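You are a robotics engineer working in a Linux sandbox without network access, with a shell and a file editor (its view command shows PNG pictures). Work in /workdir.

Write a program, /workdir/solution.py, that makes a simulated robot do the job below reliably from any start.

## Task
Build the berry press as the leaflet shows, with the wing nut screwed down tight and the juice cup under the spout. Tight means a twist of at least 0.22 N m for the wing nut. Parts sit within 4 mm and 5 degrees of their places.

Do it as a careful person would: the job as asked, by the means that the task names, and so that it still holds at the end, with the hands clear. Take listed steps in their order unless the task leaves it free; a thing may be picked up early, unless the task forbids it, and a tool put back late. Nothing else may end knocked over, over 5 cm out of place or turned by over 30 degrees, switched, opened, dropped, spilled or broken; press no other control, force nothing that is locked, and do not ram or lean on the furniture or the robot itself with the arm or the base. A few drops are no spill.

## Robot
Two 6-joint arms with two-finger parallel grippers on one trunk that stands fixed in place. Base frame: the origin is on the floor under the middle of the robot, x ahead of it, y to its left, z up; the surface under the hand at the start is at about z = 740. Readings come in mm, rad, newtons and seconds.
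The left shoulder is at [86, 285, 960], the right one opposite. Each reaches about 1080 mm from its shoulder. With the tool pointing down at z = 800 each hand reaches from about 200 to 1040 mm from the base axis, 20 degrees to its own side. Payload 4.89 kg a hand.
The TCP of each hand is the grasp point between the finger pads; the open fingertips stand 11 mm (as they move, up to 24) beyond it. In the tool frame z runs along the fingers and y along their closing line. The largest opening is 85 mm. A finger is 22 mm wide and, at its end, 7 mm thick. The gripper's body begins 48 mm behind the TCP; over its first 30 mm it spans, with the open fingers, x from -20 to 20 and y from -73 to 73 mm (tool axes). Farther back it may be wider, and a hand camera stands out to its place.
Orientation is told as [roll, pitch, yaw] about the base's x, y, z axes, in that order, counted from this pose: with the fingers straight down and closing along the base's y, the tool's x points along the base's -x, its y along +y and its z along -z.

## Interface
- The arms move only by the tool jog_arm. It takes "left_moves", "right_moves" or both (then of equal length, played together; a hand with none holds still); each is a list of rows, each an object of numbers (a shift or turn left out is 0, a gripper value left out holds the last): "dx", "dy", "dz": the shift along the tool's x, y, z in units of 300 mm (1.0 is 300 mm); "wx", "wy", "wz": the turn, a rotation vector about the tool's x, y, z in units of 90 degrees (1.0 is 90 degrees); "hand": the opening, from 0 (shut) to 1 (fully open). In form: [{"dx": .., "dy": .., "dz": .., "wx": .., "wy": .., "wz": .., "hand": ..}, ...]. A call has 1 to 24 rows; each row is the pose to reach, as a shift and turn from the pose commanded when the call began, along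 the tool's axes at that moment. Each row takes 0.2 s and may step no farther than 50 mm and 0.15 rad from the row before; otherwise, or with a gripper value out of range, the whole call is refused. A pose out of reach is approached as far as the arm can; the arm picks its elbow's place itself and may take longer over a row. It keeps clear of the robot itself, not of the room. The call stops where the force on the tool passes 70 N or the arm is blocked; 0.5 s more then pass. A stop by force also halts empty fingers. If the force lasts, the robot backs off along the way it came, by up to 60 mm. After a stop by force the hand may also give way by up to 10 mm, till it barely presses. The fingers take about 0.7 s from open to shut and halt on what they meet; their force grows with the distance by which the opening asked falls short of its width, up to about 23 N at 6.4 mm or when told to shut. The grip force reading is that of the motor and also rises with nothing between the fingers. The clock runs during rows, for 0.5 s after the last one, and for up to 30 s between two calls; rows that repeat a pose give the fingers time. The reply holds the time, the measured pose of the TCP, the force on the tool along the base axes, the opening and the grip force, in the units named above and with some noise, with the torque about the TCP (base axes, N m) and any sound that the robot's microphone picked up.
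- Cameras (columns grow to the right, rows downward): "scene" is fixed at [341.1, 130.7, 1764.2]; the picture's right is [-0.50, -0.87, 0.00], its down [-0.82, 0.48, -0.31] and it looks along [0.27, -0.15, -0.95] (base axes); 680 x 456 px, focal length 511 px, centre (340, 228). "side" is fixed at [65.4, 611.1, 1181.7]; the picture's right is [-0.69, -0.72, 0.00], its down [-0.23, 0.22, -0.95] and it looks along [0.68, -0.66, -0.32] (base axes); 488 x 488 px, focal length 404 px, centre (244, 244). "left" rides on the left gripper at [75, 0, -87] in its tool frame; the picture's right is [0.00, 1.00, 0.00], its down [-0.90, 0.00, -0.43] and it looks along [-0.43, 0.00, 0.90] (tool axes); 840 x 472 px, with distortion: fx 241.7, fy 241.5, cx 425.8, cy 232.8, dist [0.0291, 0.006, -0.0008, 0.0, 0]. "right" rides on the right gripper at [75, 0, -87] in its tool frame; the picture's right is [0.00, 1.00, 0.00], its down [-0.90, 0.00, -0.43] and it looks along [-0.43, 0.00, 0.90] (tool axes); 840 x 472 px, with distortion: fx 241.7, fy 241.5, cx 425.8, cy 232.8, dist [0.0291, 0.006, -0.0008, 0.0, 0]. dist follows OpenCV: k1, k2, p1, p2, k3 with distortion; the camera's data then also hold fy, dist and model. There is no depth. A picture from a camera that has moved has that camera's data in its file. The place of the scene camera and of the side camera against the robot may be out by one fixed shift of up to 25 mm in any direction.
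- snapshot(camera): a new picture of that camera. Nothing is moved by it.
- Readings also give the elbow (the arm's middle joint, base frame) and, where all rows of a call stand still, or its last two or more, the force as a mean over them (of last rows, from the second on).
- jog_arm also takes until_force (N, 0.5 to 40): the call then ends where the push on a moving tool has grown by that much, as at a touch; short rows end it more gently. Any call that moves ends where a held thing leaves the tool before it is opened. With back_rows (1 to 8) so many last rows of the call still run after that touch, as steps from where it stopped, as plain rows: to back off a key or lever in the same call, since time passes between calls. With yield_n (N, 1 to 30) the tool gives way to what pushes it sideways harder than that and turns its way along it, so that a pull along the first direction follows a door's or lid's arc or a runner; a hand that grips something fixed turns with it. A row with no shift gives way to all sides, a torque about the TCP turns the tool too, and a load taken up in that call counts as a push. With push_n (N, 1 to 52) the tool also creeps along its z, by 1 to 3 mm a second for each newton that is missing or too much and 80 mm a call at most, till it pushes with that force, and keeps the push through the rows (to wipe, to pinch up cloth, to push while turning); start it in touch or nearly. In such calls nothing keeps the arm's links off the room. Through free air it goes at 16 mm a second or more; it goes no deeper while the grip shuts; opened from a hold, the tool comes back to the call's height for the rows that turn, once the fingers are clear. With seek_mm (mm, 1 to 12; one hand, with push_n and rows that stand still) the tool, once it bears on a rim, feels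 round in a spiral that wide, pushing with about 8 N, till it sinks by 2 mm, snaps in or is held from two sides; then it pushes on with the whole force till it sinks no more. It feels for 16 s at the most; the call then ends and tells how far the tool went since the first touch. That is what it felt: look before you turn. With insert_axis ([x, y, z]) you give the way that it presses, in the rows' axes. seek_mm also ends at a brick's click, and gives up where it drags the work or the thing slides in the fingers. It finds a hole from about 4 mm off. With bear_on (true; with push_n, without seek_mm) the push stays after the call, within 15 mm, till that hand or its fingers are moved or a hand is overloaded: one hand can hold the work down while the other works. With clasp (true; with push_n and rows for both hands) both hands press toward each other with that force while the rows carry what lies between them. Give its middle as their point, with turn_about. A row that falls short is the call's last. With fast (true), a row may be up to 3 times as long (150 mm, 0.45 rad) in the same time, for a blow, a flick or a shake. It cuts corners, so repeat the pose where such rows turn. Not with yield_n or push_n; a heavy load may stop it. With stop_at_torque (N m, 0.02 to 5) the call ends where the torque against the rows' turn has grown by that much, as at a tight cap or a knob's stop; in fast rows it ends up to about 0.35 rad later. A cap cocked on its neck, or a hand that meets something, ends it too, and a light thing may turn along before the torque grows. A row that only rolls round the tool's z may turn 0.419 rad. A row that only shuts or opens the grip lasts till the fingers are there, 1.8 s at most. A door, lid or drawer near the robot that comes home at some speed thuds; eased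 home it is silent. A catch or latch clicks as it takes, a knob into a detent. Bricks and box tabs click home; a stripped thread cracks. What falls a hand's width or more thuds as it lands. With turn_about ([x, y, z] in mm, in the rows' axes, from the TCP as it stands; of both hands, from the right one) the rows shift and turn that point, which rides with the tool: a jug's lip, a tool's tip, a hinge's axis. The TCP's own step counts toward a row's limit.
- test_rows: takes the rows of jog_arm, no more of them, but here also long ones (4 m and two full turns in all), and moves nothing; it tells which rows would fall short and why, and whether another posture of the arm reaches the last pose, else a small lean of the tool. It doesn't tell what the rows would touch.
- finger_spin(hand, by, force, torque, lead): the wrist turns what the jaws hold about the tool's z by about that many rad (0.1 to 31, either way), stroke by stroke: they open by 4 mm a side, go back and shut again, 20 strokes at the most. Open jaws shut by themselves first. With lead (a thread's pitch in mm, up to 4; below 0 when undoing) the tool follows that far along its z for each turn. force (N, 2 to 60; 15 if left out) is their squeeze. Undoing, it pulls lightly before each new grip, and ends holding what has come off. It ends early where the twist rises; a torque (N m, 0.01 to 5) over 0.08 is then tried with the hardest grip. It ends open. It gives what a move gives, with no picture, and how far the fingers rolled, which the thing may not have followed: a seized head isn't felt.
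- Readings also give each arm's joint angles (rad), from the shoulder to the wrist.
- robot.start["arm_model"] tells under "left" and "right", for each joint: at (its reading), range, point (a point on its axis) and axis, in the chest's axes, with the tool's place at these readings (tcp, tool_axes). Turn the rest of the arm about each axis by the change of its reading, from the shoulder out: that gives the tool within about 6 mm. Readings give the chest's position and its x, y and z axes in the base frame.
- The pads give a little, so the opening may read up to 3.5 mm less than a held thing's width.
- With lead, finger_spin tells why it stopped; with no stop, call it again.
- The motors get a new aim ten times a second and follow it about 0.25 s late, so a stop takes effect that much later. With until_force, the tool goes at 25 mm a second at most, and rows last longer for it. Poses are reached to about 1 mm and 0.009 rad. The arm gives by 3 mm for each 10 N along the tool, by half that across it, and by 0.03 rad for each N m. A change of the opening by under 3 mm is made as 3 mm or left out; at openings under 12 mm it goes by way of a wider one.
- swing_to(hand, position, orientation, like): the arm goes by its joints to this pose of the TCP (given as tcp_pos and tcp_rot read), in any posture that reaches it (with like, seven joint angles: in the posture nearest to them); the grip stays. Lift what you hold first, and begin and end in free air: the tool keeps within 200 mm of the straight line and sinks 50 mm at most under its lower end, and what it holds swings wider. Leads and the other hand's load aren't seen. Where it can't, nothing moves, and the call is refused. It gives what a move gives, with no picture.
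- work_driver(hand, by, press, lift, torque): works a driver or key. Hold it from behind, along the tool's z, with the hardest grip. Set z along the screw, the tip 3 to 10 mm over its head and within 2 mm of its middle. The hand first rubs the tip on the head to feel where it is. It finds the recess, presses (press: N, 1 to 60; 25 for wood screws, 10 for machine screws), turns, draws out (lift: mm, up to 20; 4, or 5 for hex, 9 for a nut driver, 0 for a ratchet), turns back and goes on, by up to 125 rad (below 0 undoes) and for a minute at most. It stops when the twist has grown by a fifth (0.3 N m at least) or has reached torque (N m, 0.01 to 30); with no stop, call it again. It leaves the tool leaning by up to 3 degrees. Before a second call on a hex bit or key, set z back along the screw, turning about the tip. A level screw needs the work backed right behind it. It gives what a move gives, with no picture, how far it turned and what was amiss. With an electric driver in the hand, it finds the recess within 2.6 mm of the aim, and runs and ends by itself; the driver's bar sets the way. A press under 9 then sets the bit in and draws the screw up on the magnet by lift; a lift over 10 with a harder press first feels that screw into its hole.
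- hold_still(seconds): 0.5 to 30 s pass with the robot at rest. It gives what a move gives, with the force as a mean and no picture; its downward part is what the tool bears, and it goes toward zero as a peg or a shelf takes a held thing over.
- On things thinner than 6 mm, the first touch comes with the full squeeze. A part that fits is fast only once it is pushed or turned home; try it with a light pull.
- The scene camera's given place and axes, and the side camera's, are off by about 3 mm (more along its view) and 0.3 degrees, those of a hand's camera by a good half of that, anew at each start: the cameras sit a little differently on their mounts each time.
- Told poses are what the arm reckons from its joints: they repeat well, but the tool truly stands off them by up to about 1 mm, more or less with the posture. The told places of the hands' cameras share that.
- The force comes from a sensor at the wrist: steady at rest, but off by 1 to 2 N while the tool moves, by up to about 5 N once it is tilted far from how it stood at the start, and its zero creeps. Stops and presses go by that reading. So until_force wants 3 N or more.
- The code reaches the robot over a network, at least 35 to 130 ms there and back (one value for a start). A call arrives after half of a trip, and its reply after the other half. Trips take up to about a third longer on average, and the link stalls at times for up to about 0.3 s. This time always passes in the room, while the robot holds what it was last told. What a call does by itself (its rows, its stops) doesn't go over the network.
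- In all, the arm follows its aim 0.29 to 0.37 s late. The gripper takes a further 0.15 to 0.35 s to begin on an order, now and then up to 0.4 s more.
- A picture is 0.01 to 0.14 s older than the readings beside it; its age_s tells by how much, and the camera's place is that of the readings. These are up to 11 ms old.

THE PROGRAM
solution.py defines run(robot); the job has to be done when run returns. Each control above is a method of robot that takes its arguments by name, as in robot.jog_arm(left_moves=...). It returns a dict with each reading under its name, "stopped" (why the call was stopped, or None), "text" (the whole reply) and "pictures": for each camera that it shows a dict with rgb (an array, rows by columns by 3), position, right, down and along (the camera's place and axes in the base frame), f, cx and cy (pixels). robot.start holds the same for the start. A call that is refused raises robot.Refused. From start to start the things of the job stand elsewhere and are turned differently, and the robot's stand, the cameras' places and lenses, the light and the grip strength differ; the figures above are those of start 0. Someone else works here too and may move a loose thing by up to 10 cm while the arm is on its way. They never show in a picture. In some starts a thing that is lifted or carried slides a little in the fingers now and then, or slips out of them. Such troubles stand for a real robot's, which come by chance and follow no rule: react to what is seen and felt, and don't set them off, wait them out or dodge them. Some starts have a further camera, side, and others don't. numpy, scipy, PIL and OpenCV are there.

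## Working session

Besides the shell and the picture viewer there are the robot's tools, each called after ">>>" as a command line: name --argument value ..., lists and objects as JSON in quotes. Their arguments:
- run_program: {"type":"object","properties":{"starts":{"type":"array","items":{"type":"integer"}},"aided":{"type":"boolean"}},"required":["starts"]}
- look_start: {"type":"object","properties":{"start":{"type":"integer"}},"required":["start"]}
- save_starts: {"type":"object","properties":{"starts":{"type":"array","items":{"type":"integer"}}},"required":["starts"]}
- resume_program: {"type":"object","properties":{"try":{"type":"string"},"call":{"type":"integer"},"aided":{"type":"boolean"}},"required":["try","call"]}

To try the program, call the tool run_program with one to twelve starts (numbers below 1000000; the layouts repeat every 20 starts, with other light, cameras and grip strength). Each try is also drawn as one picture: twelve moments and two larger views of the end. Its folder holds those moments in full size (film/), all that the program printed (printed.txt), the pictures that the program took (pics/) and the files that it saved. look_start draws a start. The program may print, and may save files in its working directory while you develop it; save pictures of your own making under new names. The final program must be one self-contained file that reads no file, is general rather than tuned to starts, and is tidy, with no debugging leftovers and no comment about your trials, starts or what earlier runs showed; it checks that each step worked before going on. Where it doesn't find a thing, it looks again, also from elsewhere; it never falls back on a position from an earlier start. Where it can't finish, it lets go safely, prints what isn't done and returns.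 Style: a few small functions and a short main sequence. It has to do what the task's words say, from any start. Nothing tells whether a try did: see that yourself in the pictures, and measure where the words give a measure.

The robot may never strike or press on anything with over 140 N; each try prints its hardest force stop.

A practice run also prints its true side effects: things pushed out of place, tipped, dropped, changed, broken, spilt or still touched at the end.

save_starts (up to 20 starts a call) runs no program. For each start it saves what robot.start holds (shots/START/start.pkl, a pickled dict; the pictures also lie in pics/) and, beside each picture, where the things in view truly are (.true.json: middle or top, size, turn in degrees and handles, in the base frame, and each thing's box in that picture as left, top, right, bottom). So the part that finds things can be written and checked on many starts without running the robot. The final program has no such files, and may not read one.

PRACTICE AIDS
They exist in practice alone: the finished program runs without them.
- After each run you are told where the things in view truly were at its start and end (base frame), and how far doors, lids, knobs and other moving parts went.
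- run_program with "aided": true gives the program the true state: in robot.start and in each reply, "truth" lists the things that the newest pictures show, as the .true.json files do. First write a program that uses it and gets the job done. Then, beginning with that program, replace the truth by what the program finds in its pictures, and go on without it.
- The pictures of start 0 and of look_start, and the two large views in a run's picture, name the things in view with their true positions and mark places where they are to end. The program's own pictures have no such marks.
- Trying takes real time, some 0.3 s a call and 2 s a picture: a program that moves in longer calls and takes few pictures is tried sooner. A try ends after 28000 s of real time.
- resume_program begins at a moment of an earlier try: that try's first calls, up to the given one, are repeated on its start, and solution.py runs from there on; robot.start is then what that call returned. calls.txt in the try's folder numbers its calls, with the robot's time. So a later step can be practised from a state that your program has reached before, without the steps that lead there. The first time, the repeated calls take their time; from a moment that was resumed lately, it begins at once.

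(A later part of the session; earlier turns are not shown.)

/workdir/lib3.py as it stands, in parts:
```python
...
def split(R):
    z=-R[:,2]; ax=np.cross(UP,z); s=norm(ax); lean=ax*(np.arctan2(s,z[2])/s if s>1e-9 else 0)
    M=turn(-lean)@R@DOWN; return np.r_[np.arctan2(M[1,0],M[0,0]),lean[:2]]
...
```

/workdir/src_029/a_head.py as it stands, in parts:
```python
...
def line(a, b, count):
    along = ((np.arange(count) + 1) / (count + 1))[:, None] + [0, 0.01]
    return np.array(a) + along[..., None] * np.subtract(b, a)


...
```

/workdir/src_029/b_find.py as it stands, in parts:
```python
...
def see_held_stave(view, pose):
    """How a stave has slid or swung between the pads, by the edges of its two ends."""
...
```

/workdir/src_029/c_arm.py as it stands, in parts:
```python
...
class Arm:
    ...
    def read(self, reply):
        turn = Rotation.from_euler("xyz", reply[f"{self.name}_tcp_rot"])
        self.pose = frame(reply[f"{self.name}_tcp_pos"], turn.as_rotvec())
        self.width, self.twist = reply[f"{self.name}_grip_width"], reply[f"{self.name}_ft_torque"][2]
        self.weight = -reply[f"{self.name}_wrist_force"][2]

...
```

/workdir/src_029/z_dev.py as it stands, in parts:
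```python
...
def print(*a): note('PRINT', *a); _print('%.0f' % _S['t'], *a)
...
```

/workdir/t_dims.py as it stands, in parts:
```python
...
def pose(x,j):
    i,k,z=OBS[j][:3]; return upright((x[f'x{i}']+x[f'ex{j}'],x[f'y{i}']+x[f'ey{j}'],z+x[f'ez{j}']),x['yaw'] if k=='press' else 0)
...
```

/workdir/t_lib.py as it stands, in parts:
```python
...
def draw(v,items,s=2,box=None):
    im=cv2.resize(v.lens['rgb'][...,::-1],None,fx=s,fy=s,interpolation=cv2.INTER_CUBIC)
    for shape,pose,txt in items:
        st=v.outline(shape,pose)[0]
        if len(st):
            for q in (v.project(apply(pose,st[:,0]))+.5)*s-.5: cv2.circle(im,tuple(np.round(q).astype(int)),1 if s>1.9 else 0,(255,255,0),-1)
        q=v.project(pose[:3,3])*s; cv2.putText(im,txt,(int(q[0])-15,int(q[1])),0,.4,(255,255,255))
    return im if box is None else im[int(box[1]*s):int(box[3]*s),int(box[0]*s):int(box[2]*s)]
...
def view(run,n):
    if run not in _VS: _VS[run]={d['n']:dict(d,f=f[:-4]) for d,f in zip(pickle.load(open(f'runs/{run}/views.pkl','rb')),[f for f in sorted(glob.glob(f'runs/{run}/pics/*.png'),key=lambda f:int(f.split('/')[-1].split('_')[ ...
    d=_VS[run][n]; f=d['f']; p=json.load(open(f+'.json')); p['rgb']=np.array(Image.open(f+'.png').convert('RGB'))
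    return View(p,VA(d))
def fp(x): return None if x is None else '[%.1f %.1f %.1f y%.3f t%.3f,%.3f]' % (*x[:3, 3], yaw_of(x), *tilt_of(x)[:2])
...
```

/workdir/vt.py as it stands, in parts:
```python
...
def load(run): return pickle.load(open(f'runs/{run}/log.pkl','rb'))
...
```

```bash
cd /workdir && ls runs/029_start132 runs/029_start132/film && cat ev.sh && grep -n "stave\|Trouble\|!" runs/029_start132/notes.txt | sed -n 1,10p >/dev/null; awk '$2>330 && $2<470' runs/029_start132/notes.txt | cut -c1-190 | head -120
```

```text
runs/029_start132:
calls.txt
film
film.png
notes.txt
pics
printed.txt
solution.py
trace.pkl
views.pkl

runs/029_start132/film:
00_0s.png
01_53s.png
02_92s.png
03_152s.png
04_238s.png
05_368s.png
06_518s.png
07_713s.png
08_883s.png
09_1088s.png
10_1272s.png
11_1514s.png
#!/bin/bash
# ev.sh RUN starts... : recovery events
r=$1; shift
for s in "$@"; do echo == $s; grep -E "DELIB|STRAY|LYING|PLAN|out |left as|!|PRINT" runs/${r}_start$s/notes.txt | grep -v "force on the tool" | grep -v "slipped out" | sed -E 's/\(v[0-9 v]+\)//; s/ +/ /g; s/\.[0-9]+ / /g' | cut -c1-170; done
 188  331.2   fit v188 press_ 0.91 OK [850.0 106.9 740.0 y-1.353 t0.000,0.000]
 191  336.0   ! left [898.6, 93.5, 941.6] F [2.3, -0.4, 1.0] w 10.0 stopped in row 6 (left hand): the force on the tool changed by as much
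 196  345.0   fit v196 press_ 0.92 OK [849.6 106.8 740.0 y-1.359 t0.000,0.000]
 198  348.8   ! left [899.3, 92.2, 940.4] F [3.7, 0.2, 0.8] w 10.0 stopped in row 7 (left hand): the force on the tool changed by as much
 200  354.9   ! left [899.8, 91.7, 937.7] F [10.3, -3.0, 0.6] w 10.0 stopped in row 3 (left hand): the force on the tool changed by as much
 203  357.9   fit v203 press_ 0.93 OK [849.2 106.5 740.0 y-1.361 t0.000,0.000]
 205  361.7   ! left [899.6, 93.3, 940.7] F [2.3, 0.6, -0.1] w 10.0 stopped in row 7 (left hand): the force on the tool changed by as much
 209  369.6   fit v209 press_ 0.92 OK [849.3 107.1 740.0 y-1.357 t0.000,0.000]
 211  373.2   ! left [898.3, 93.1, 940.9] F [-0.2, 0.4, -0.6] w 10.0 stopped in row 6 (left hand): the force on the tool changed by as much
 213  379.3   ! left [899.5, 93.8, 938.8] F [4.9, -1.1, 0.7] w 10.0 stopped in row 3 (left hand): the force on the tool changed by as much
 216  382.4   fit v216 press_ 0.92 OK [848.7 107.1 740.0 y-1.353 t0.000,0.000]
 218  386.0   ! left [899.1, 93.5, 940.0] F [5.9, -1.2, 1.4] w 10.0 stopped in row 6 (left hand): the force on the tool changed by as much
 222  393.9   fit v222 press_ 0.92 OK [849.1 107.3 740.0 y-1.355 t0.000,0.000]
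 224  397.5   ! left [898.8, 95.4, 941.2] F [4.4, -1.4, 1.2] w 10.0 stopped in row 6 (left hand): the force on the tool changed by as much
 226  403.6   ! left [900.0, 95.1, 937.9] F [11.3, -3.3, 1.2] w 10.0 stopped in row 3 (left hand): the force on the tool changed by as much
 229  406.7   fit v229 press_ 0.92 OK [849.0 107.9 740.0 y-1.345 t0.000,0.000]
 232  411.6   ! left [899.0, 94.7, 939.7] F [2.2, 0.6, 0.0] w 10.0 stopped in row 6 (left hand): the force on the tool changed by as much
 234  417.7   ! left [898.9, 94.2, 937.3] F [11.5, -2.6, 0.7] w 10.0 stopped in row 2 (left hand): the force on the tool changed by as much
 236  420.8   PRINT Trouble: the stave does not go in
 240  431.7   ! left [858.5, 365.7, 892.8] F [-1.0, 0.9, 0.5] w 10.0 stopped in row 6 (left hand): the force on the tool changed by as much
 241  433.1   release [859.1 365.1 893.0 y0.039 t-0.005,-0.002]
 244  436.8   fit v244 <lambd 0.81 OK [857.1 344.1 752.0 y0.029 t0.000,0.000]
 267  466.0   STRAY <854.5 366.4 832.8 az1.44 el89.1 roll-171> 0.46 (v246 v248 v250 v252 v254 v256 v259 v263 v265 v267) 
```

View /workdir/runs/029_start132/film.png

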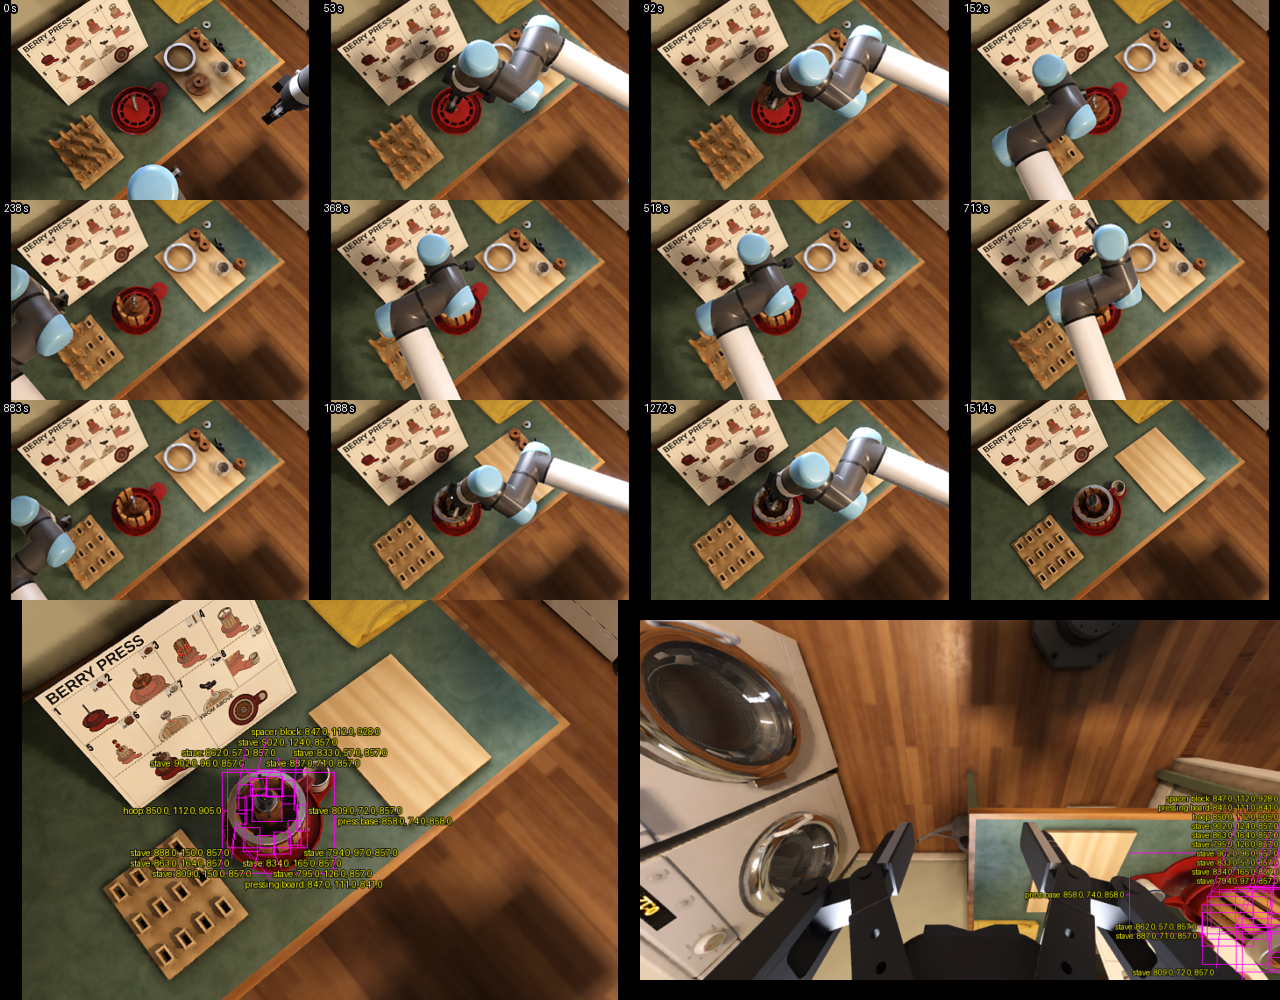

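```bash
cd /workdir && awk '$2>295 && $2<335' runs/029_start132/notes.txt | cut -c1-170; echo ...; awk '$2>466 && $2<900' runs/029_start132/notes.txt | cut -c1-170 | sed 's/stopped in row.*//' | head -120
```

```text
 170  298.6   release [796.4 95.3 933.2 y-1.360 t-0.012,-0.001]
 172  300.5   fit v172 press_ 0.88 OK [850.6 108.1 740.0 y-1.345 t0.000,0.000]
 172  300.5   fit v172 stave_ 0.72 OK [794.9 94.5 802.0 y-1.344 t0.000,0.000]
 172  300.5 ======== True
 172  300.5 > achieve    2
 175  306.5   fit v175 <lambd 0.79 OK [857.8 344.1 752.0 y0.030 t0.000,0.000]
 175  306.5   fit v175 stave_ 0.77 OK [858.8 365.9 752.0 y0.027 t0.000,0.000]
 178  311.2   take [859.0 366.0 870.3 y0.035 t-0.004,-0.004] w 10.0 load [-0.7 0.4 -118.3 y-0.008 t0.004,0.004]
 182  319.4   fit v182 press_ 0.92 OK [850.2 107.3 740.0 y-1.347 t0.000,0.000]
 184  323.3   ! left [899.5, 92.8, 940.5] F [1.0, -0.5, 1.1] w 10.0 stopped in row 7 (left hand): the force on the tool changed by as much
 188  331.2   fit v188 press_ 0.91 OK [850.0 106.9 740.0 y-1.353 t0.000,0.000]
...
 270  492.8   fit v270 <lambd 0.78 OK [857.8 344.2 752.0 y0.030 t0.000,0.000]
 270  492.8   fit v270 stave_ 0.71 OK [858.6 365.7 752.0 y0.019 t0.000,0.000]
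 273  497.7   take [858.9 365.7 870.2 y0.010 t0.000,0.000] w 10.0 load [-0.3 0.0 -118.2 y0.009 t0.000,0.000]
 277  505.8   fit v277 press_ 0.93 OK [848.7 108.5 740.0 y-1.342 t0.000,0.000]
 279  509.6   ! left [898.5, 94.5, 940.6] F [1.7, -0.8, 0.8] w 10.0 
 283  517.5   fit v283 press_ 0.91 OK [848.9 108.1 740.0 y-1.345 t0.000,0.000]
 285  521.4   ! left [898.7, 93.9, 939.1] F [2.5, -0.6, 1.6] w 10.0 
 289  529.3   fit v289 press_ 0.92 OK [848.5 108.3 740.0 y-1.342 t0.000,0.000]
 291  533.1   ! left [899.0, 93.4, 940.0] F [0.1, 1.3, 0.6] w 10.0 
 293  539.2   ! left [899.2, 93.5, 937.2] F [11.0, -2.5, 0.0] w 10.0 
 296  542.3   fit v296 press_ 0.92 OK [848.1 108.4 740.0 y-1.342 t0.000,0.000]
 299  547.4   ! left [898.7, 94.4, 938.2] F [4.7, -0.6, 0.0] w 10.0 
 303  555.3   fit v303 press_ 0.92 OK [848.4 108.2 740.0 y-1.342 t0.000,0.000]
 305  559.1   ! left [897.1, 93.6, 939.9] F [2.8, 0.0, 0.9] w 10.0 
 309  567.0   fit v309 press_ 0.92 OK [848.3 108.6 740.0 y-1.344 t0.000,0.000]
 311  570.6   ! left [898.8, 96.3, 939.6] F [0.8, 1.1, 0.2] w 10.0 
 313  576.6   ! left [899.6, 96.5, 936.9] F [11.5, -2.9, 0.2] w 10.0 
 316  579.7   fit v316 press_ 0.92 OK [848.1 108.8 740.0 y-1.339 t0.000,0.000]
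 319  584.7   ! left [898.2, 97.4, 940.3] F [0.2, 0.6, 0.1] w 10.0 
 321  590.7   ! left [898.9, 98.6, 937.7] F [11.2, -2.9, 0.2] w 10.0 
 324  593.8   fit v324 press_ 0.94 OK [848.2 110.1 740.0 y-1.323 t0.000,0.000]
 326  597.5   ! left [898.9, 97.7, 939.1] F [2.4, 0.5, -0.6] w 10.0 
 329  605.3   PRINT Trouble: the stave does not go in
 334  617.3   ! left [858.0, 366.3, 892.1] F [-0.3, 1.1, 0.0] w 10.0 
 335  618.7   release [858.0 366.3 892.2 y0.014 t-0.005,-0.001]
 338  622.4   fit v338 <lambd 0.80 OK [856.8 344.1 752.0 y0.029 t0.000,0.000]
 360  650.2   STRAY <891.2 277.6 777.2 az0.03 el1.8 roll167> 0.34 (v340 v342 v344 v346 v348 v350 v352 v356 v358 v360) 
 360  650.2   PLAN left w 22 c8 [880.2 281.2 794.1 y0.167 t-0.188,-0.566] -> <758.2 -9.9 795.0 az0.00 el90.0 roll0> [749.4 -25.2 805.2 y-2.094 t0.907,-0.524]
 369  688.0   PRINT Trouble: the jaws closed to 37.9 mm instead of 22 mm
 372  692.7   fit v372 <lambd 0.81 OK [856.8 344.2 752.0 y0.029 t0.000,0.000]
 394  721.2   STRAY <891.1 277.1 778.6 az0.04 el2.1 roll-178> 0.37 (v374 v376 v378 v380 v382 v384 v386 v390 v392 v394) 
 394  721.2   PLAN left w 22 c2 [882.4 276.3 792.6 y0.029 t0.049,-0.558] -> <758.2 -9.9 795.0 az0.00 el90.0 roll0> [751.1 -22.2 803.2 y-2.094 t0.907,-0.524]
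 403  757.9   PRINT Trouble: the jaws closed to 37.9 mm instead of 22 mm
 406  762.7   fit v406 <lambd 0.80 OK [856.8 344.1 752.0 y0.029 t0.000,0.000]
 430  793.5   STRAY <854.4 366.3 808.2 az1.47 el88.8 roll-171> 0.41 (v408 v410 v412 v414 v416 v418 v422 v426 v428 v430) 
 433  817.4   fit v433 <lambd 0.79 OK [857.6 344.3 752.0 y0.030 t0.000,0.000]
 433  817.4   fit v433 stave_ 0.80 OK [858.4 366.5 752.0 y0.026 t0.000,0.000]
 436  822.2   take [858.3 366.8 870.0 y0.030 t0.002,0.002] w 10.0 load [0.3 -0.6 -118.0 y-0.004 t-0.002,-0.002]
 440  830.5   fit v440 press_ 0.94 OK [848.0 110.4 740.0 y-1.324 t0.000,0.000]
 442  834.3   ! left [897.8, 96.6, 939.5] F [1.5, 0.4, -0.3] w 10.0 
 446  842.2   fit v446 press_ 0.93 OK [848.0 110.3 740.0 y-1.322 t0.000,0.000]
 448  845.9   ! left [896.5, 93.6, 941.1] F [2.2, 0.6, -0.4] w 10.0 
 453  854.9   fit v453 press_ 0.93 OK [847.8 110.2 740.0 y-1.324 t0.000,0.000]
 455  859.0   ! left [896.2, 92.1, 940.3] F [3.7, -0.1, -0.9] w 10.0 
 459  866.9   fit v459 press_ 0.93 OK [846.9 110.7 740.0 y-1.320 t0.000,0.000]
 461  871.0   ! left [897.2, 94.0, 938.0] F [5.1, -0.9, -1.2] w 10.0 
 462  872.3   release [897.0 94.6 939.0 y1.302 t-0.003,-0.023]
 464  874.3   fit v464 press_ 0.91 OK [846.7 110.7 740.0 y-1.320 t0.000,0.000]
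 464  874.3   fit v464 stave_ 0.86 OK [901.2 95.9 802.0 y1.307 t0.000,0.000]
 464  874.3 ======== True
 464  874.3 > achieve    10
 467  880.0   fit v467 <lambd 0.79 OK [857.9 343.8 752.0 y0.028 t0.000,0.000]
 467  880.0   fit v467 stave_ 0.78 OK [933.4 367.8 752.0 y0.022 t0.000,0.000]
 470  884.8   take [933.0 368.0 869.5 y0.019 t0.003,0.005] w 10.0 load [0.9 -0.6 -117.5 y0.003 t-0.003,-0.005]
 473  891.6   fit v473 press_ 0.93 OK [847.6 111.3 740.0 y-1.329 t0.000,0.000]
 475  895.6   ! left [807.7, 71.6, 939.1] F [-0.1, 0.5, -1.6] w 10.0 
```

```bash
cd /workdir && cat t_lib.py; cat t33.py
```

```text
import sys,time,pickle,glob; sys.path.insert(0,'/workdir')
for f in sorted(glob.glob('/workdir/src/[a-f]_*.py')): exec(open(f).read())
from vt import grid
class FA:
    def __init__(s,p):
        s.pose=frame(p['tcp'][0],Rotation.from_matrix(p['tcp'][1]@np.diag([-1.,1,-1])).as_rotvec()); s.width=p.get('width',85); s.mount=np.eye(4)
def mk(p): return View(p,FA(p))
def draw(v,items,s=2,box=None):
    im=cv2.resize(v.lens['rgb'][...,::-1],None,fx=s,fy=s,interpolation=cv2.INTER_CUBIC)
    for shape,pose,txt in items:
        st=v.outline(shape,pose)[0]
        if len(st):
            for q in (v.project(apply(pose,st[:,0]))+.5)*s-.5: cv2.circle(im,tuple(np.round(q).astype(int)),1 if s>1.9 else 0,(255,255,0),-1)
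        q=v.project(pose[:3,3])*s; cv2.putText(im,txt,(int(q[0])-15,int(q[1])),0,.4,(255,255,255))
    return im if box is None else im[int(box[1]*s):int(box[3]*s),int(box[0]*s):int(box[2]*s)]
import json
from PIL import Image
class VA:
    def __init__(s,d): s.pose,s.width,s.mount,s.load=d['pose'],d['width'],d['mount'],d['load']
_VS={}
def view(run,n):
    if run not in _VS: _VS[run]={d['n']:dict(d,f=f[:-4]) for d,f in zip(pickle.load(open(f'runs/{run}/views.pkl','rb')),[f for f in sorted(glob.glob(f'runs/{run}/pics/*.png'),key=lambda f:int(f.split('/')[-1].split('_')[0])) if '/000_' not in f])}
    d=_VS[run][n]; f=d['f']; p=json.load(open(f+'.json')); p['rgb']=np.array(Image.open(f+'.png').convert('RGB'))
    return View(p,VA(d))
def fp(x): return None if x is None else '[%.1f %.1f %.1f y%.3f t%.3f,%.3f]' % (*x[:3, 3], yaw_of(x), *tilt_of(x)[:2])
def raw(run,n,s=1,box=None): return draw(view(run,n),[],s,box)
exec(open('t_lib.py').read())
new=see_held_stave; src=open('src_026/b_find.py').read(); f=src[src.index('def see_held_stave'):]
exec(f); np.set_printoptions(suppress=True)
n=0
for run in sorted(glob.glob('runs/028_start*')+glob.glob('runs/023_start*'))[int(sys.argv[1])::2]:
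    run=run[5:]; vs=pickle.load(open(f'runs/{run}/views.pkl','rb'))
    for d,e in zip(vs,vs[1:]):
        if abs(d['width']-10)<2 and d['load'][2,3]<-100:
            v=view(run,d['n']); held=v.arm.pose@v.arm.load; a,b=(inv(v.arm.pose)@g(v,held) for g in (see_held_stave,new)); n+=1
            again=abs(e['width']-10)<2
            if norm((a-b)[:3,3])>0.7 or abs(b[0,3])>3: print(run,d['n'],'old',a[:3,3].round(1),'new',b[:3,3].round(1),'retry' if again else '')
print(n)
```

```bash
cd /workdir && cat > t36.py <<'E'
import pickle,sys,numpy as np
T=pickle.load(open(f'runs/{sys.argv[1]}/trace.pkl','rb'))
for n in range(int(sys.argv[2]),int(sys.argv[3])):
    r=T[n-1]; print(n,r['time'],r['left_tcp_pos'],r['left_tcp_rot'],'F',r['left_wrist_force'],'T',r['left_ft_torque'],r['left_grip_width'],(r.get('stopped') or '')[:18])
E
python3 t36.py 029_start132 179 204; echo; python3 t36.py 029_start132 459 464; grep -n -A12 "achieve    2" runs/028_start112/notes.txt | cut -c1-150
cat > o.py <<'E'
exec(open('t_lib.py').read())
ims=[]
for n in (182,188,203,459):
    v=view('029_start132',n); held=v.arm.pose@v.arm.load; p=see_held_stave(v,held); print(n,fp(inv(v.arm.pose)@p),fp(v.arm.load))
    foot=np.vstack([line((-11,-5,0),(-11,5,0),3)]+[line((-11, y, 0), (-11, y, 60), 4) for y in (-4.9, 4.9)])
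    ims.append(draw(v,[(lambda e:foot,p,'')],3,(330,130,530,330)))
cv2.imwrite('v/o.png',np.vstack([np.hstack(ims[:2]),np.hstack(ims[2:])]))
E
python3 o.py
```

```text
179 312.9 [858.7, 365.3, 910.5] [-0.004, -0.004, 0.035] F [0.2, 0.0, -0.3] T [0.0, 0.02, -0.01] 10.0 
180 318.0 [914.2, 102.7, 958.1] [-0.112, -0.014, 1.154] F [-0.3, 0.6, -0.2] T [-0.09, -0.02, -0.01] 10.0 
181 319.4 [911.6, 91.1, 959.4] [-0.113, 0.005, 1.274] F [-0.1, 0.8, -0.4] T [-0.1, -0.01, -0.02] 10.0 

96: 186  313.5 > achieve    2
97- 189  319.2   fit v189 <lambd 0.76 OK [859.9 342.4 752.0 y0.020 t0.000,0.000]
98- 189  319.2   fit v189 stave_ 0.64 OK [860.1 363.8 752.0 y0.023 t0.000,0.000]
99- 192  323.8   take [860.3 363.9 869.7 y0.021 t-0.000,0.002] w 10.0 load [-0.0 -0.1 -117.7 y0.002 t0.000,-0.002]
100- 196  331.9   fit v196 press_ 0.91 OK [852.5 107.2 740.0 y-1.354 t0.000,0.000]
101- 198  335.5   ! left [900.8, 91.9, 940.3] F [0.6, -0.4, 1.4] w 10.0 stopped in row 7 (left hand): the force on the tool changed by as much
102- 203  344.3   fit v203 press_ 0.92 OK [852.3 106.6 740.0 y-1.356 t0.000,0.000]
103- 205  348.0   ! left [899.3, 90.2, 942.9] F [0.4, -0.2, 1.0] w 10.0 stopped in row 7 (left hand): the force on the tool changed by as much
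104- 207  353.8   ! left [897.6, 91.6, 941.6] F [4.5, -0.7, 3.9] w 10.0 stopped in row 3 (left hand): the force on the tool changed by as much
105- 210  356.8   fit v210 press_ 0.93 OK [852.4 106.7 740.0 y-1.359 t0.000,0.000]
106- 213  361.7   ! left [897.8, 89.6, 942.2] F [2.8, -1.4, 2.8] w 10.0 stopped in row 7 (left hand): the force on the tool changed by as much
107- 218  370.5   fit v218 press_ 0.92 OK [852.2 106.5 740.0 y-1.357 t0.000,0.000]
108- 220  374.3   ! left [899.2, 89.8, 942.2] F [0.8, -0.7, 1.0] w 10.0 stopped in row 7 (left hand): the force on the tool changed by as much
182 [1.2 0.8 -118.3 y0.000 t0.008,-0.010] [-0.7 0.0 -118.3 y0.000 t0.000,0.004]
188 [0.5 0.9 -115.4 y0.000 t0.009,-0.022] [1.2 0.7 -115.4 y0.000 t0.008,-0.010]
203 [2.3 0.9 -116.5 y0.000 t0.009,-0.030] [1.4 0.9 -116.6 y0.000 t0.009,-0.026]
459 [3.5 0.4 -121.7 y0.004 t0.004,0.010] [2.2 0.1 -115.7 y0.002 t0.001,0.020]Traceback (most recent call last):
  File "/workdir/t36.py", line 4, in <module>
    r=T[n-1]; print(n,r['time'],r['left_tcp_pos'],r['left_tcp_rot'],'F',r['left_wrist_force'],'T',r['left_ft_torque'],r['left_grip_width'],(r.get('stopped') or '')[:18])
                      ~^^^^^^^^
KeyError: 'time'
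Traceback (most recent call last):
  File "/workdir/t36.py", line 4, in <module>
    r=T[n-1]; print(n,r['time'],r['left_tcp_pos'],r['left_tcp_rot'],'F',r['left_wrist_force'],'T',r['left_ft_torque'],r['left_grip_width'],(r.get('stopped') or '')[:18])
                      ~^^^^^^^^
KeyError: 'time'
```

View /workdir/v/o.png

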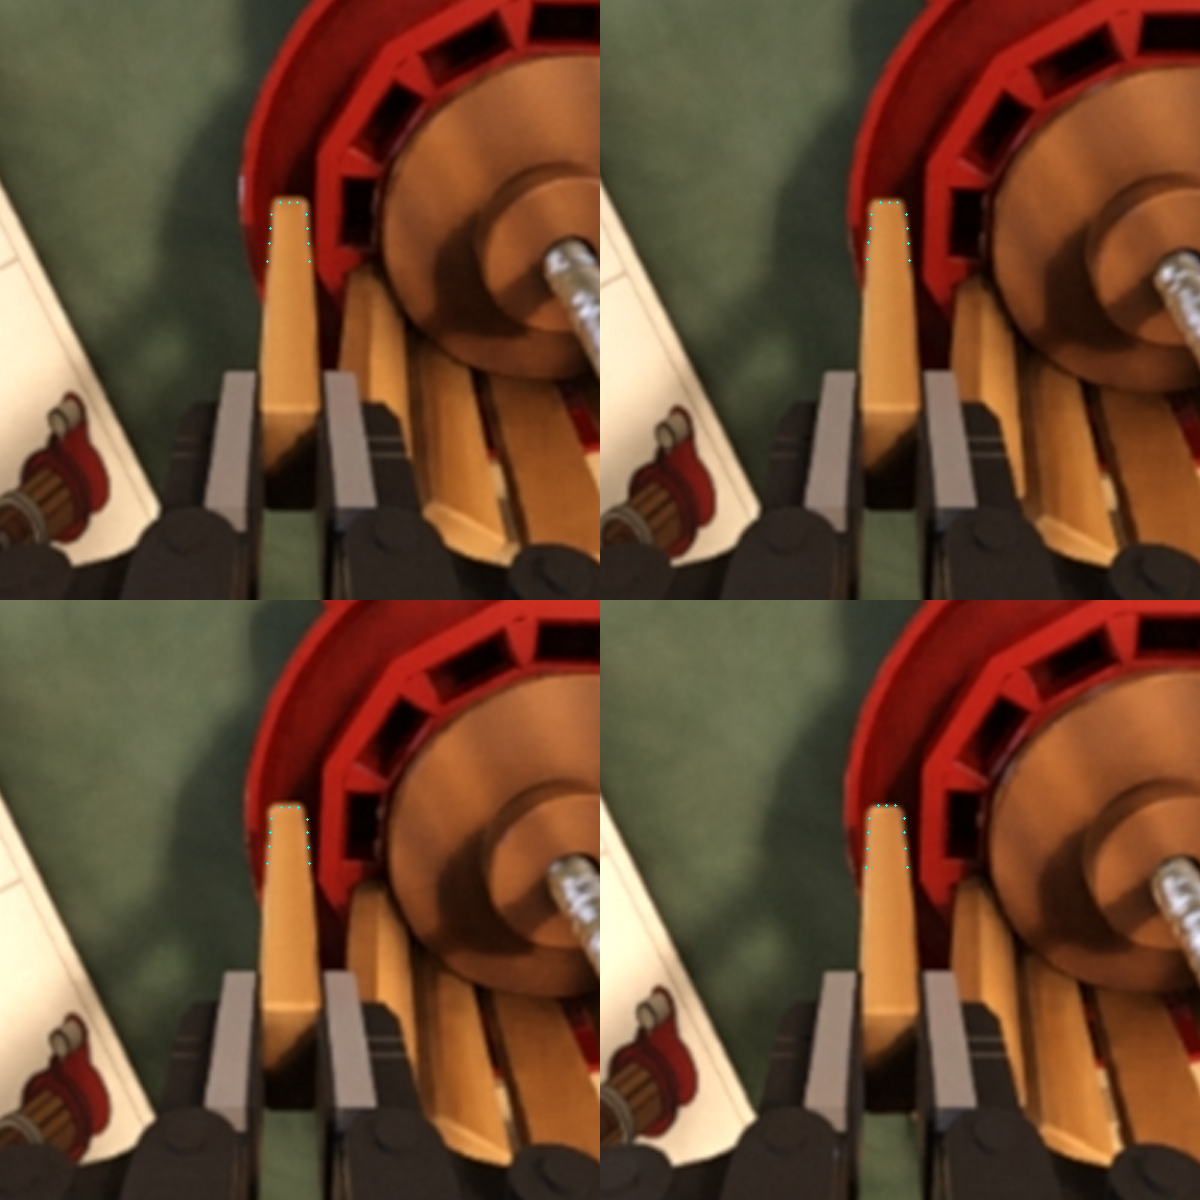

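```bash
cd /workdir && sed -i "s/r=T\[n-1\]; print/r=T[n-1]\n    if 'time' in r: print/" t36.py && python3 t36.py 029_start132 179 215; echo; python3 t36.py 029_start132 452 464; echo; python3 t36.py 028_start112 196 232
```

```text
179 312.9 [858.7, 365.3, 910.5] [-0.004, -0.004, 0.035] F [0.2, 0.0, -0.3] T [0.0, 0.02, -0.01] 10.0 
180 318.0 [914.2, 102.7, 958.1] [-0.112, -0.014, 1.154] F [-0.3, 0.6, -0.2] T [-0.09, -0.02, -0.01] 10.0 
181 319.4 [911.6, 91.1, 959.4] [-0.113, 0.005, 1.274] F [-0.1, 0.8, -0.4] T [-0.1, -0.01, -0.02] 10.0 
183 321.3 [898.0, 92.8, 959.6] [-0.061, 0.011, 1.274] F [0.2, 0.9, -0.3] T [-0.13, 0.01, 0.0] 10.0 
184 323.3 [899.5, 92.8, 940.5] [-0.045, 0.011, 1.267] F [1.0, -0.5, 1.1] T [0.04, 0.03, 0.05] 10.0 stopped in row 7 (
185 328.1 [899.5, 92.7, 938.9] [-0.035, 0.01, 1.267] F [11.8, -2.7, 4.3] T [0.19, 0.58, 0.0] 10.0 
186 329.6 [895.7, 94.1, 960.3] [-0.078, 0.014, 1.267] F [-0.4, 0.6, -0.8] T [-0.08, -0.07, -0.02] 10.0 
187 331.2 [913.2, 88.7, 957.4] [-0.119, 0.019, 1.267] F [-0.1, 1.0, -1.2] T [-0.16, -0.03, -0.02] 10.0 
189 333.0 [898.0, 94.5, 956.7] [-0.056, 0.021, 1.269] F [-0.3, 0.5, -0.5] T [-0.04, -0.06, 0.0] 10.0 
190 334.1 [898.8, 93.8, 957.8] [-0.058, 0.021, 1.269] F [-0.4, 0.5, -0.8] T [-0.07, -0.06, 0.01] 10.0 
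191 336.0 [898.6, 93.5, 941.6] [-0.04, 0.026, 1.27] F [2.3, -0.4, 1.0] T [-0.07, 0.11, 0.02] 10.0 stopped in row 6 (
192 340.7 [898.9, 93.5, 940.0] [-0.039, 0.024, 1.265] F [12.9, -4.7, 4.9] T [0.29, 0.45, 0.07] 10.0 
193 342.3 [896.3, 94.3, 960.8] [-0.066, 0.026, 1.263] F [-0.1, 0.5, -0.9] T [-0.06, -0.03, -0.01] 10.0 
194 343.4 [896.3, 94.3, 963.4] [-0.066, 0.026, 1.263] F [-0.8, 0.7, -1.1] T [-0.08, -0.14, -0.01] 10.0 
195 345.0 [912.4, 90.9, 958.4] [-0.117, 0.03, 1.271] F [-0.3, 0.7, -1.0] T [-0.09, -0.06, 0.0] 10.0 
197 346.8 [897.7, 92.0, 959.0] [-0.06, 0.03, 1.258] F [0.4, 0.7, -0.5] T [-0.09, 0.04, 0.0] 10.0 
198 348.8 [899.3, 92.2, 940.4] [-0.045, 0.023, 1.26] F [3.7, 0.2, 0.8] T [-0.06, 0.14, 0.0] 10.0 stopped in row 7 (
199 353.5 [899.3, 91.7, 937.9] [-0.037, 0.023, 1.26] F [11.9, -2.5, 4.5] T [0.15, 0.64, -0.01] 10.0 
200 354.9 [899.8, 91.7, 937.7] [-0.03, 0.023, 1.26] F [10.3, -3.0, 0.6] T [0.0, 0.24, 0.03] 10.0 stopped in row 3 (
201 356.4 [895.7, 93.6, 962.0] [-0.068, 0.024, 1.26] F [-0.1, 0.9, -0.4] T [-0.11, -0.03, -0.03] 10.0 
202 357.9 [911.8, 88.9, 957.7] [-0.115, 0.037, 1.271] F [-0.6, 1.0, -1.1] T [-0.13, -0.11, 0.0] 10.0 
204 359.7 [898.3, 93.6, 958.0] [-0.059, 0.031, 1.256] F [0.0, 0.5, -0.8] T [-0.06, -0.02, -0.01] 10.0 
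205 361.7 [899.6, 93.3, 940.7] [-0.049, 0.028, 1.257] F [2.3, 0.6, -0.1] T [-0.09, 0.01, -0.02] 10.0 stopped in row 7 (
206 366.4 [899.8, 93.5, 938.8] [-0.039, 0.03, 1.257] F [12.0, -1.2, 4.3] T [-0.04, 0.6, -0.05] 10.0 
207 368.0 [897.2, 93.6, 960.9] [-0.068, 0.032, 1.255] F [-0.2, 1.1, -0.8] T [-0.16, -0.05, -0.01] 10.0 
208 369.6 [912.7, 87.7, 956.2] [-0.117, 0.033, 1.27] F [-0.2, 1.3, -0.7] T [-0.2, -0.05, 0.0] 10.0 
210 371.4 [898.0, 94.1, 958.0] [-0.045, 0.037, 1.262] F [-0.2, 0.7, -0.9] T [-0.08, -0.06, 0.0] 10.0 
211 373.2 [898.3, 93.1, 940.9] [-0.039, 0.034, 1.262] F [-0.2, 0.4, -0.6] T [-0.06, -0.04, 0.01] 10.0 stopped in row 6 (
212 377.9 [899.4, 93.7, 938.4] [-0.031, 0.035, 1.262] F [12.1, -2.9, 2.7] T [0.03, 0.42, 0.01] 10.0 
213 379.3 [899.5, 93.8, 938.8] [-0.03, 0.033, 1.263] F [4.9, -1.1, 0.7] T [-0.01, 0.2, 0.0] 10.0 stopped in row 3 (
214 380.8 [896.2, 95.0, 962.6] [-0.059, 0.035, 1.262] F [0.2, 1.0, -0.8] T [-0.13, 0.02, -0.02] 10.0 

452 854.9 [908.8, 90.6, 958.8] [-0.119, -0.005, 1.297] F [-0.4, 1.2, -2.0] T [-0.18, -0.12, -0.02] 10.0 
454 856.7 [893.9, 92.2, 963.2] [-0.061, -0.016, 1.297] F [0.1, 1.1, -2.2] T [-0.14, -0.04, -0.03] 10.0 
455 859.0 [896.2, 92.1, 940.3] [-0.037, -0.021, 1.295] F [3.7, -0.1, -0.9] T [-0.08, 0.09, -0.03] 10.0 stopped in row 8 (
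456 863.7 [896.4, 92.5, 939.1] [-0.033, -0.019, 1.295] F [9.6, -1.5, 0.6] T [-0.01, 0.46, -0.06] 10.0 
457 865.3 [894.2, 93.0, 960.4] [-0.064, -0.015, 1.295] F [-0.1, 1.1, -2.0] T [-0.15, -0.06, -0.03] 10.0 
458 866.9 [909.7, 89.6, 956.6] [-0.11, -0.01, 1.295] F [0.0, 0.6, -2.2] T [-0.1, -0.07, -0.01] 10.0 
460 868.7 [894.2, 93.6, 963.9] [-0.052, -0.007, 1.302] F [0.2, 0.9, -2.1] T [-0.12, -0.04, -0.02] 10.0 
461 871.0 [897.2, 94.0, 938.0] [-0.026, -0.007, 1.302] F [5.1, -0.9, -1.2] T [-0.06, 0.15, 0.01] 10.0 stopped in row 8 (
462 872.3 [897.0, 94.6, 939.0] [-0.023, -0.003, 1.302] F [10.8, -3.5, 2.0] T [0.12, 0.47, 0.01] 16.8 
463 874.3 [896.5, 94.2, 1029.3] [-0.15, 0.005, 1.302] F [-0.1, 1.0, -2.5] T [-0.15, -0.11, -0.02] 17.6 

197 333.6 [897.3, 93.2, 959.3] [-0.07, 0.002, 1.26] F [0.6, -0.6, 0.7] T [0.08, 0.09, 0.0] 10.0 
198 335.5 [900.8, 91.9, 940.3] [-0.047, 0.004, 1.267] F [0.6, -0.4, 1.4] T [0.1, 0.11, 0.01] 10.0 stopped in row 7 (
199 340.2 [899.9, 92.0, 938.8] [-0.033, 0.004, 1.269] F [13.6, -4.5, 6.6] T [0.3, 0.86, 0.01] 10.0 
200 341.7 [897.5, 93.7, 960.4] [-0.077, 0.011, 1.269] F [0.5, -0.4, 0.5] T [0.04, 0.08, 0.0] 10.0 
201 342.8 [895.3, 93.9, 962.2] [-0.077, 0.011, 1.269] F [0.9, -0.5, 0.7] T [0.08, 0.13, 0.0] 10.0 
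202 344.3 [913.4, 88.6, 956.6] [-0.115, 0.002, 1.269] F [0.3, -0.6, 1.0] T [0.07, 0.07, 0.0] 10.0 
204 346.0 [897.1, 90.1, 963.1] [-0.066, 0.002, 1.258] F [0.6, -0.7, 0.6] T [0.09, 0.11, -0.02] 10.0 
205 348.0 [899.3, 90.2, 942.9] [-0.049, 0.0, 1.259] F [0.4, -0.2, 1.0] T [0.02, 0.07, 0.0] 10.0 stopped in row 7 (
206 352.7 [899.0, 90.6, 940.0] [-0.028, 0.002, 1.262] F [11.8, -3.8, 5.7] T [0.24, 0.66, -0.04] 10.0 
207 353.8 [897.6, 91.6, 941.6] [-0.032, 0.002, 1.262] F [4.5, -0.7, 3.9] T [0.09, 0.33, -0.05] 10.0 stopped in row 3 (
208 355.3 [894.6, 93.0, 964.6] [-0.061, 0.007, 1.262] F [0.7, -0.7, 0.6] T [0.1, 0.09, -0.01] 10.0 
209 356.8 [911.4, 85.5, 962.0] [-0.122, 0.002, 1.263] F [0.6, -1.0, 0.8] T [0.14, 0.12, 0.02] 10.0 
211 358.6 [896.7, 90.4, 962.9] [-0.072, 0.014, 1.263] F [0.7, -0.7, 1.2] T [0.12, 0.12, 0.0] 10.0 
212 359.6 [894.9, 89.7, 963.1] [-0.072, 0.014, 1.263] F [0.8, -0.9, 0.7] T [0.13, 0.13, 0.0] 10.0 
213 361.7 [897.8, 89.6, 942.2] [-0.045, 0.01, 1.263] F [2.8, -1.4, 2.8] T [0.09, 0.25, 0.02] 10.0 stopped in row 7 (
214 366.4 [897.3, 90.9, 941.9] [-0.038, 0.014, 1.255] F [5.2, 1.7, 7.7] T [0.1, 0.52, -0.23] 10.0 
215 367.9 [895.6, 90.3, 962.2] [-0.066, 0.016, 1.262] F [1.0, -0.7, 0.7] T [0.1, 0.15, 0.0] 10.0 
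216 369.0 [893.9, 91.0, 965.5] [-0.066, 0.016, 1.262] F [0.7, -0.6, 0.6] T [0.09, 0.11, 0.01] 10.0 
217 370.5 [912.1, 86.5, 959.6] [-0.112, 0.014, 1.262] F [0.5, -0.5, 1.3] T [0.07, 0.11, 0.01] 10.0 
219 372.3 [897.0, 91.2, 963.8] [-0.065, 0.004, 1.262] F [1.0, -0.8, 1.1] T [0.12, 0.16, 0.01] 10.0 
220 374.3 [899.2, 89.8, 942.2] [-0.045, 0.002, 1.262] F [0.8, -0.7, 1.0] T [0.08, 0.11, 0.0] 10.0 stopped in row 7 (
221 379.0 [899.6, 91.3, 938.9] [-0.03, 0.0, 1.258] F [12.8, -2.8, 4.4] T [0.22, 0.66, -0.08] 10.0 
222 380.2 [898.9, 92.1, 939.8] [-0.026, -0.002, 1.258] F [7.9, -3.2, 3.5] T [0.21, 0.35, 0.03] 10.0 stopped in row 3 (
223 381.9 [898.2, 92.2, 940.6] [-0.026, -0.002, 1.256] F [0.8, -0.2, 1.8] T [0.1, 0.18, -0.02] 17.9 
224 383.6 [898.1, 92.2, 1029.0] [-0.152, 0.005, 1.257] F [0.9, -0.7, 0.8] T [0.08, 0.13, 0.0] 17.9 
226 387.0 [934.3, 366.3, 1029.0] [-0.009, -0.059, 0.021] F [0.8, -0.8, 1.2] T [0.11, 0.12, 0.01] 27.9 
227 388.9 [934.5, 366.6, 898.5] [0.003, -0.002, 0.021] F [0.8, -0.6, 1.1] T [0.09, 0.12, 0.01] 27.9 
229 390.1 [936.1, 366.0, 894.0] [0.003, -0.002, 0.021] F [0.3, -0.4, 0.8] T [0.06, 0.06, 0.0] 27.9 
230 392.0 [936.0, 365.9, 869.7] [-0.002, 0.002, 0.014] F [0.7, -0.7, 1.1] T [0.09, 0.1, 0.01] 27.9 
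231 393.3 [936.0, 365.9, 869.7] [-0.002, 0.0, 0.014] F [0.9, -0.3, 1.4] T [0.06, 0.12, 0.02] 10.0 
```

```bash
cd /workdir && cat > t37.py <<'E'
"""montage of the last two hand pictures (nut check, cup check) of each start of a run"""
import sys,glob,cv2,numpy as np
ims=[]
for d in sorted(glob.glob(f'runs/{sys.argv[1]}_start*')):
    f=sorted(glob.glob(d+'/pics/*.png'),key=lambda f:int(f.split('/')[-1].split('_')[0]))[-1]
    im=cv2.imread(f)[20:380,200:650]; cv2.putText(im,d[-8:],(5,18),0,.6,(255,255,0),2); ims.append(cv2.resize(im,None,fx=.85,fy=.85,interpolation=cv2.INTER_AREA))
while len(ims)%4: ims.append(ims[0]*0)
cv2.imwrite('v/o.png',np.vstack([np.hstack(ims[k:k+4]) for k in range(0,len(ims),4)]))
E
python3 t37.py 029; for d in runs/029_start*; do echo $d $(grep -A8 "achieve" $d/notes.txt | grep -E "fit v[0-9]+ shape" | tail -2 | awk '{print $6,$7,$8,$9,$10}'); done; ls runs/029_start124; tail -30 runs/029_start124/notes.txt | cut -c1-150
```

```text
runs/029_start124 0.35 NO [764.3 94.0 1004.1 0.78 OK [770.3 -82.6 870.2
runs/029_start125 0.17 NO [596.8 90.4 1002.8 0.94 OK [598.1 -86.1 871.3
runs/029_start126 0.60 OK [650.4 149.5 1005.1 0.87 OK [642.6 -28.1 869.9
runs/029_start127 0.49 OK [777.9 110.3 1005.5 0.87 OK [761.1 -67.9 870.6
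runs/029_start128 0.38 NO [711.7 114.3 1006.1 0.90 OK [747.2 -58.7 871.4
runs/029_start129 0.49 OK [788.7 160.0 1006.2 0.93 OK [766.0 -14.1 871.2
runs/029_start130 0.55 OK [599.7 151.8 1005.2 0.92 OK [628.2 -23.4 871.5
runs/029_start131 0.51 OK [673.2 217.9 1006.4 0.95 OK [682.7 41.8 871.9
runs/029_start132 0.68 OK [848.6 110.8 1005.7 0.96 OK [891.4 -59.5 872.0
runs/029_start133 0.54 OK [736.3 69.0 1001.2 0.90 OK [758.4 -105.9 871.5
runs/029_start134 0.46 OK [639.8 90.2 1005.5 0.95 OK [640.2 -86.4 871.1
runs/029_start135 0.40 OK [827.8 181.8 1007.3 0.87 OK [822.8 6.3 872.5
calls.txt
film
film.png
notes.txt
pics
printed.txt
solution.py
trace.pkl
views.pkl
 432  804.6   release [765.9 94.0 980.1 y-1.998 t0.005,-0.000]
 437  816.0   release [766.0 94.2 980.1 y-2.002 t0.007,-0.001]
 442  827.5   release [766.0 94.4 979.9 y-2.000 t0.002,-0.001]
 448  840.4   release [766.0 94.4 980.7 y-2.002 t0.003,-0.001]
 454  853.0   release [766.3 94.4 980.6 y-1.998 t0.005,-0.000]
 459  864.5   release [765.8 94.0 980.2 y-2.000 t0.002,-0.002]
 466  878.5   release [765.9 94.2 979.7 y-2.000 t0.005,-0.002]
 471  891.6   release [765.8 93.7 979.7 y-2.000 t0.006,-0.003]
 476  903.4   release [766.0 94.1 979.6 y-2.002 t0.004,0.001]
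 481  914.9   release [766.0 94.0 980.0 y-2.005 t0.003,-0.001]
 486  923.6   ! left [765.2, 93.6, 980.2] F [-0.8, 0.2, 1.1] w 24.8 stopped in row 5 (left hand): the torque grew by the amount asked; the
 495  935.1   release [765.0 93.7 980.2 y0.176 t0.002,-0.001]
 497  936.9   fit v497 press_ 0.88 OK [767.3 92.6 740.0 y-1.557 t0.000,0.000]
 497  936.9   fit v497 shape 0.61 OK [766.9 93.2 953.8 y0.194 t-0.006,0.008]
 497  936.9 ======== True
 497  936.9 > achieve   
 500  943.9   parts v500 cup[626.5 -332.0 752.0 y-0.000 t0.000,0.000] 0.93
 504  950.5   parts v504 cup[627.0 -332.8 752.0 y0.000 t0.000,0.000] 0.97
 506  954.8   again (v504 v506) [627.5 -332.7 752.0 y0.000 t0.000,0.000] 0.89 
 509  959.1   again (v509) [629.0 -332.4 752.0 y0.000 t0.000,0.000] 0.87 
 510  961.7   take [625.2 -333.7 788.0 y0.264 t0.069,-0.270] w 53.3 load [-7.6 0.5 -35.3 y-0.273 t0.004,0.279]
 514  969.5   fit v514 shape 0.78 OK [770.3 -82.6 870.2 y0.916 t0.054,-0.027]
 514  969.5   fit v514 press_ 0.83 OK [767.0 93.0 740.0 y-1.561 t0.000,0.000]
 514  969.5   load [-5.9 0.0 -35.6 y-0.269 t-0.001,0.218] [770.2 -82.6 870.2 y0.916 t0.054,-0.027] 
 524  985.0   ! right [767.5, -45.0, 782.0] F [0.8, -0.3, 2.0] w 53.3 stopped in row 4 (right hand): the force on the tool changed by as muc
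 525  987.0   release [767.5 -45.1 782.0 y1.176 t0.204,-0.083]
 528  990.7   fit v528 press_ 0.76 OK [766.9 93.0 740.0 y-1.562 t0.000,0.000]
 528  990.7   fit v528 shape 0.93 OK [767.9 -45.2 745.0 y-1.674 t0.000,0.000]
 528  990.7 ======== True
 530  996.9 PRINT The press is built.
```

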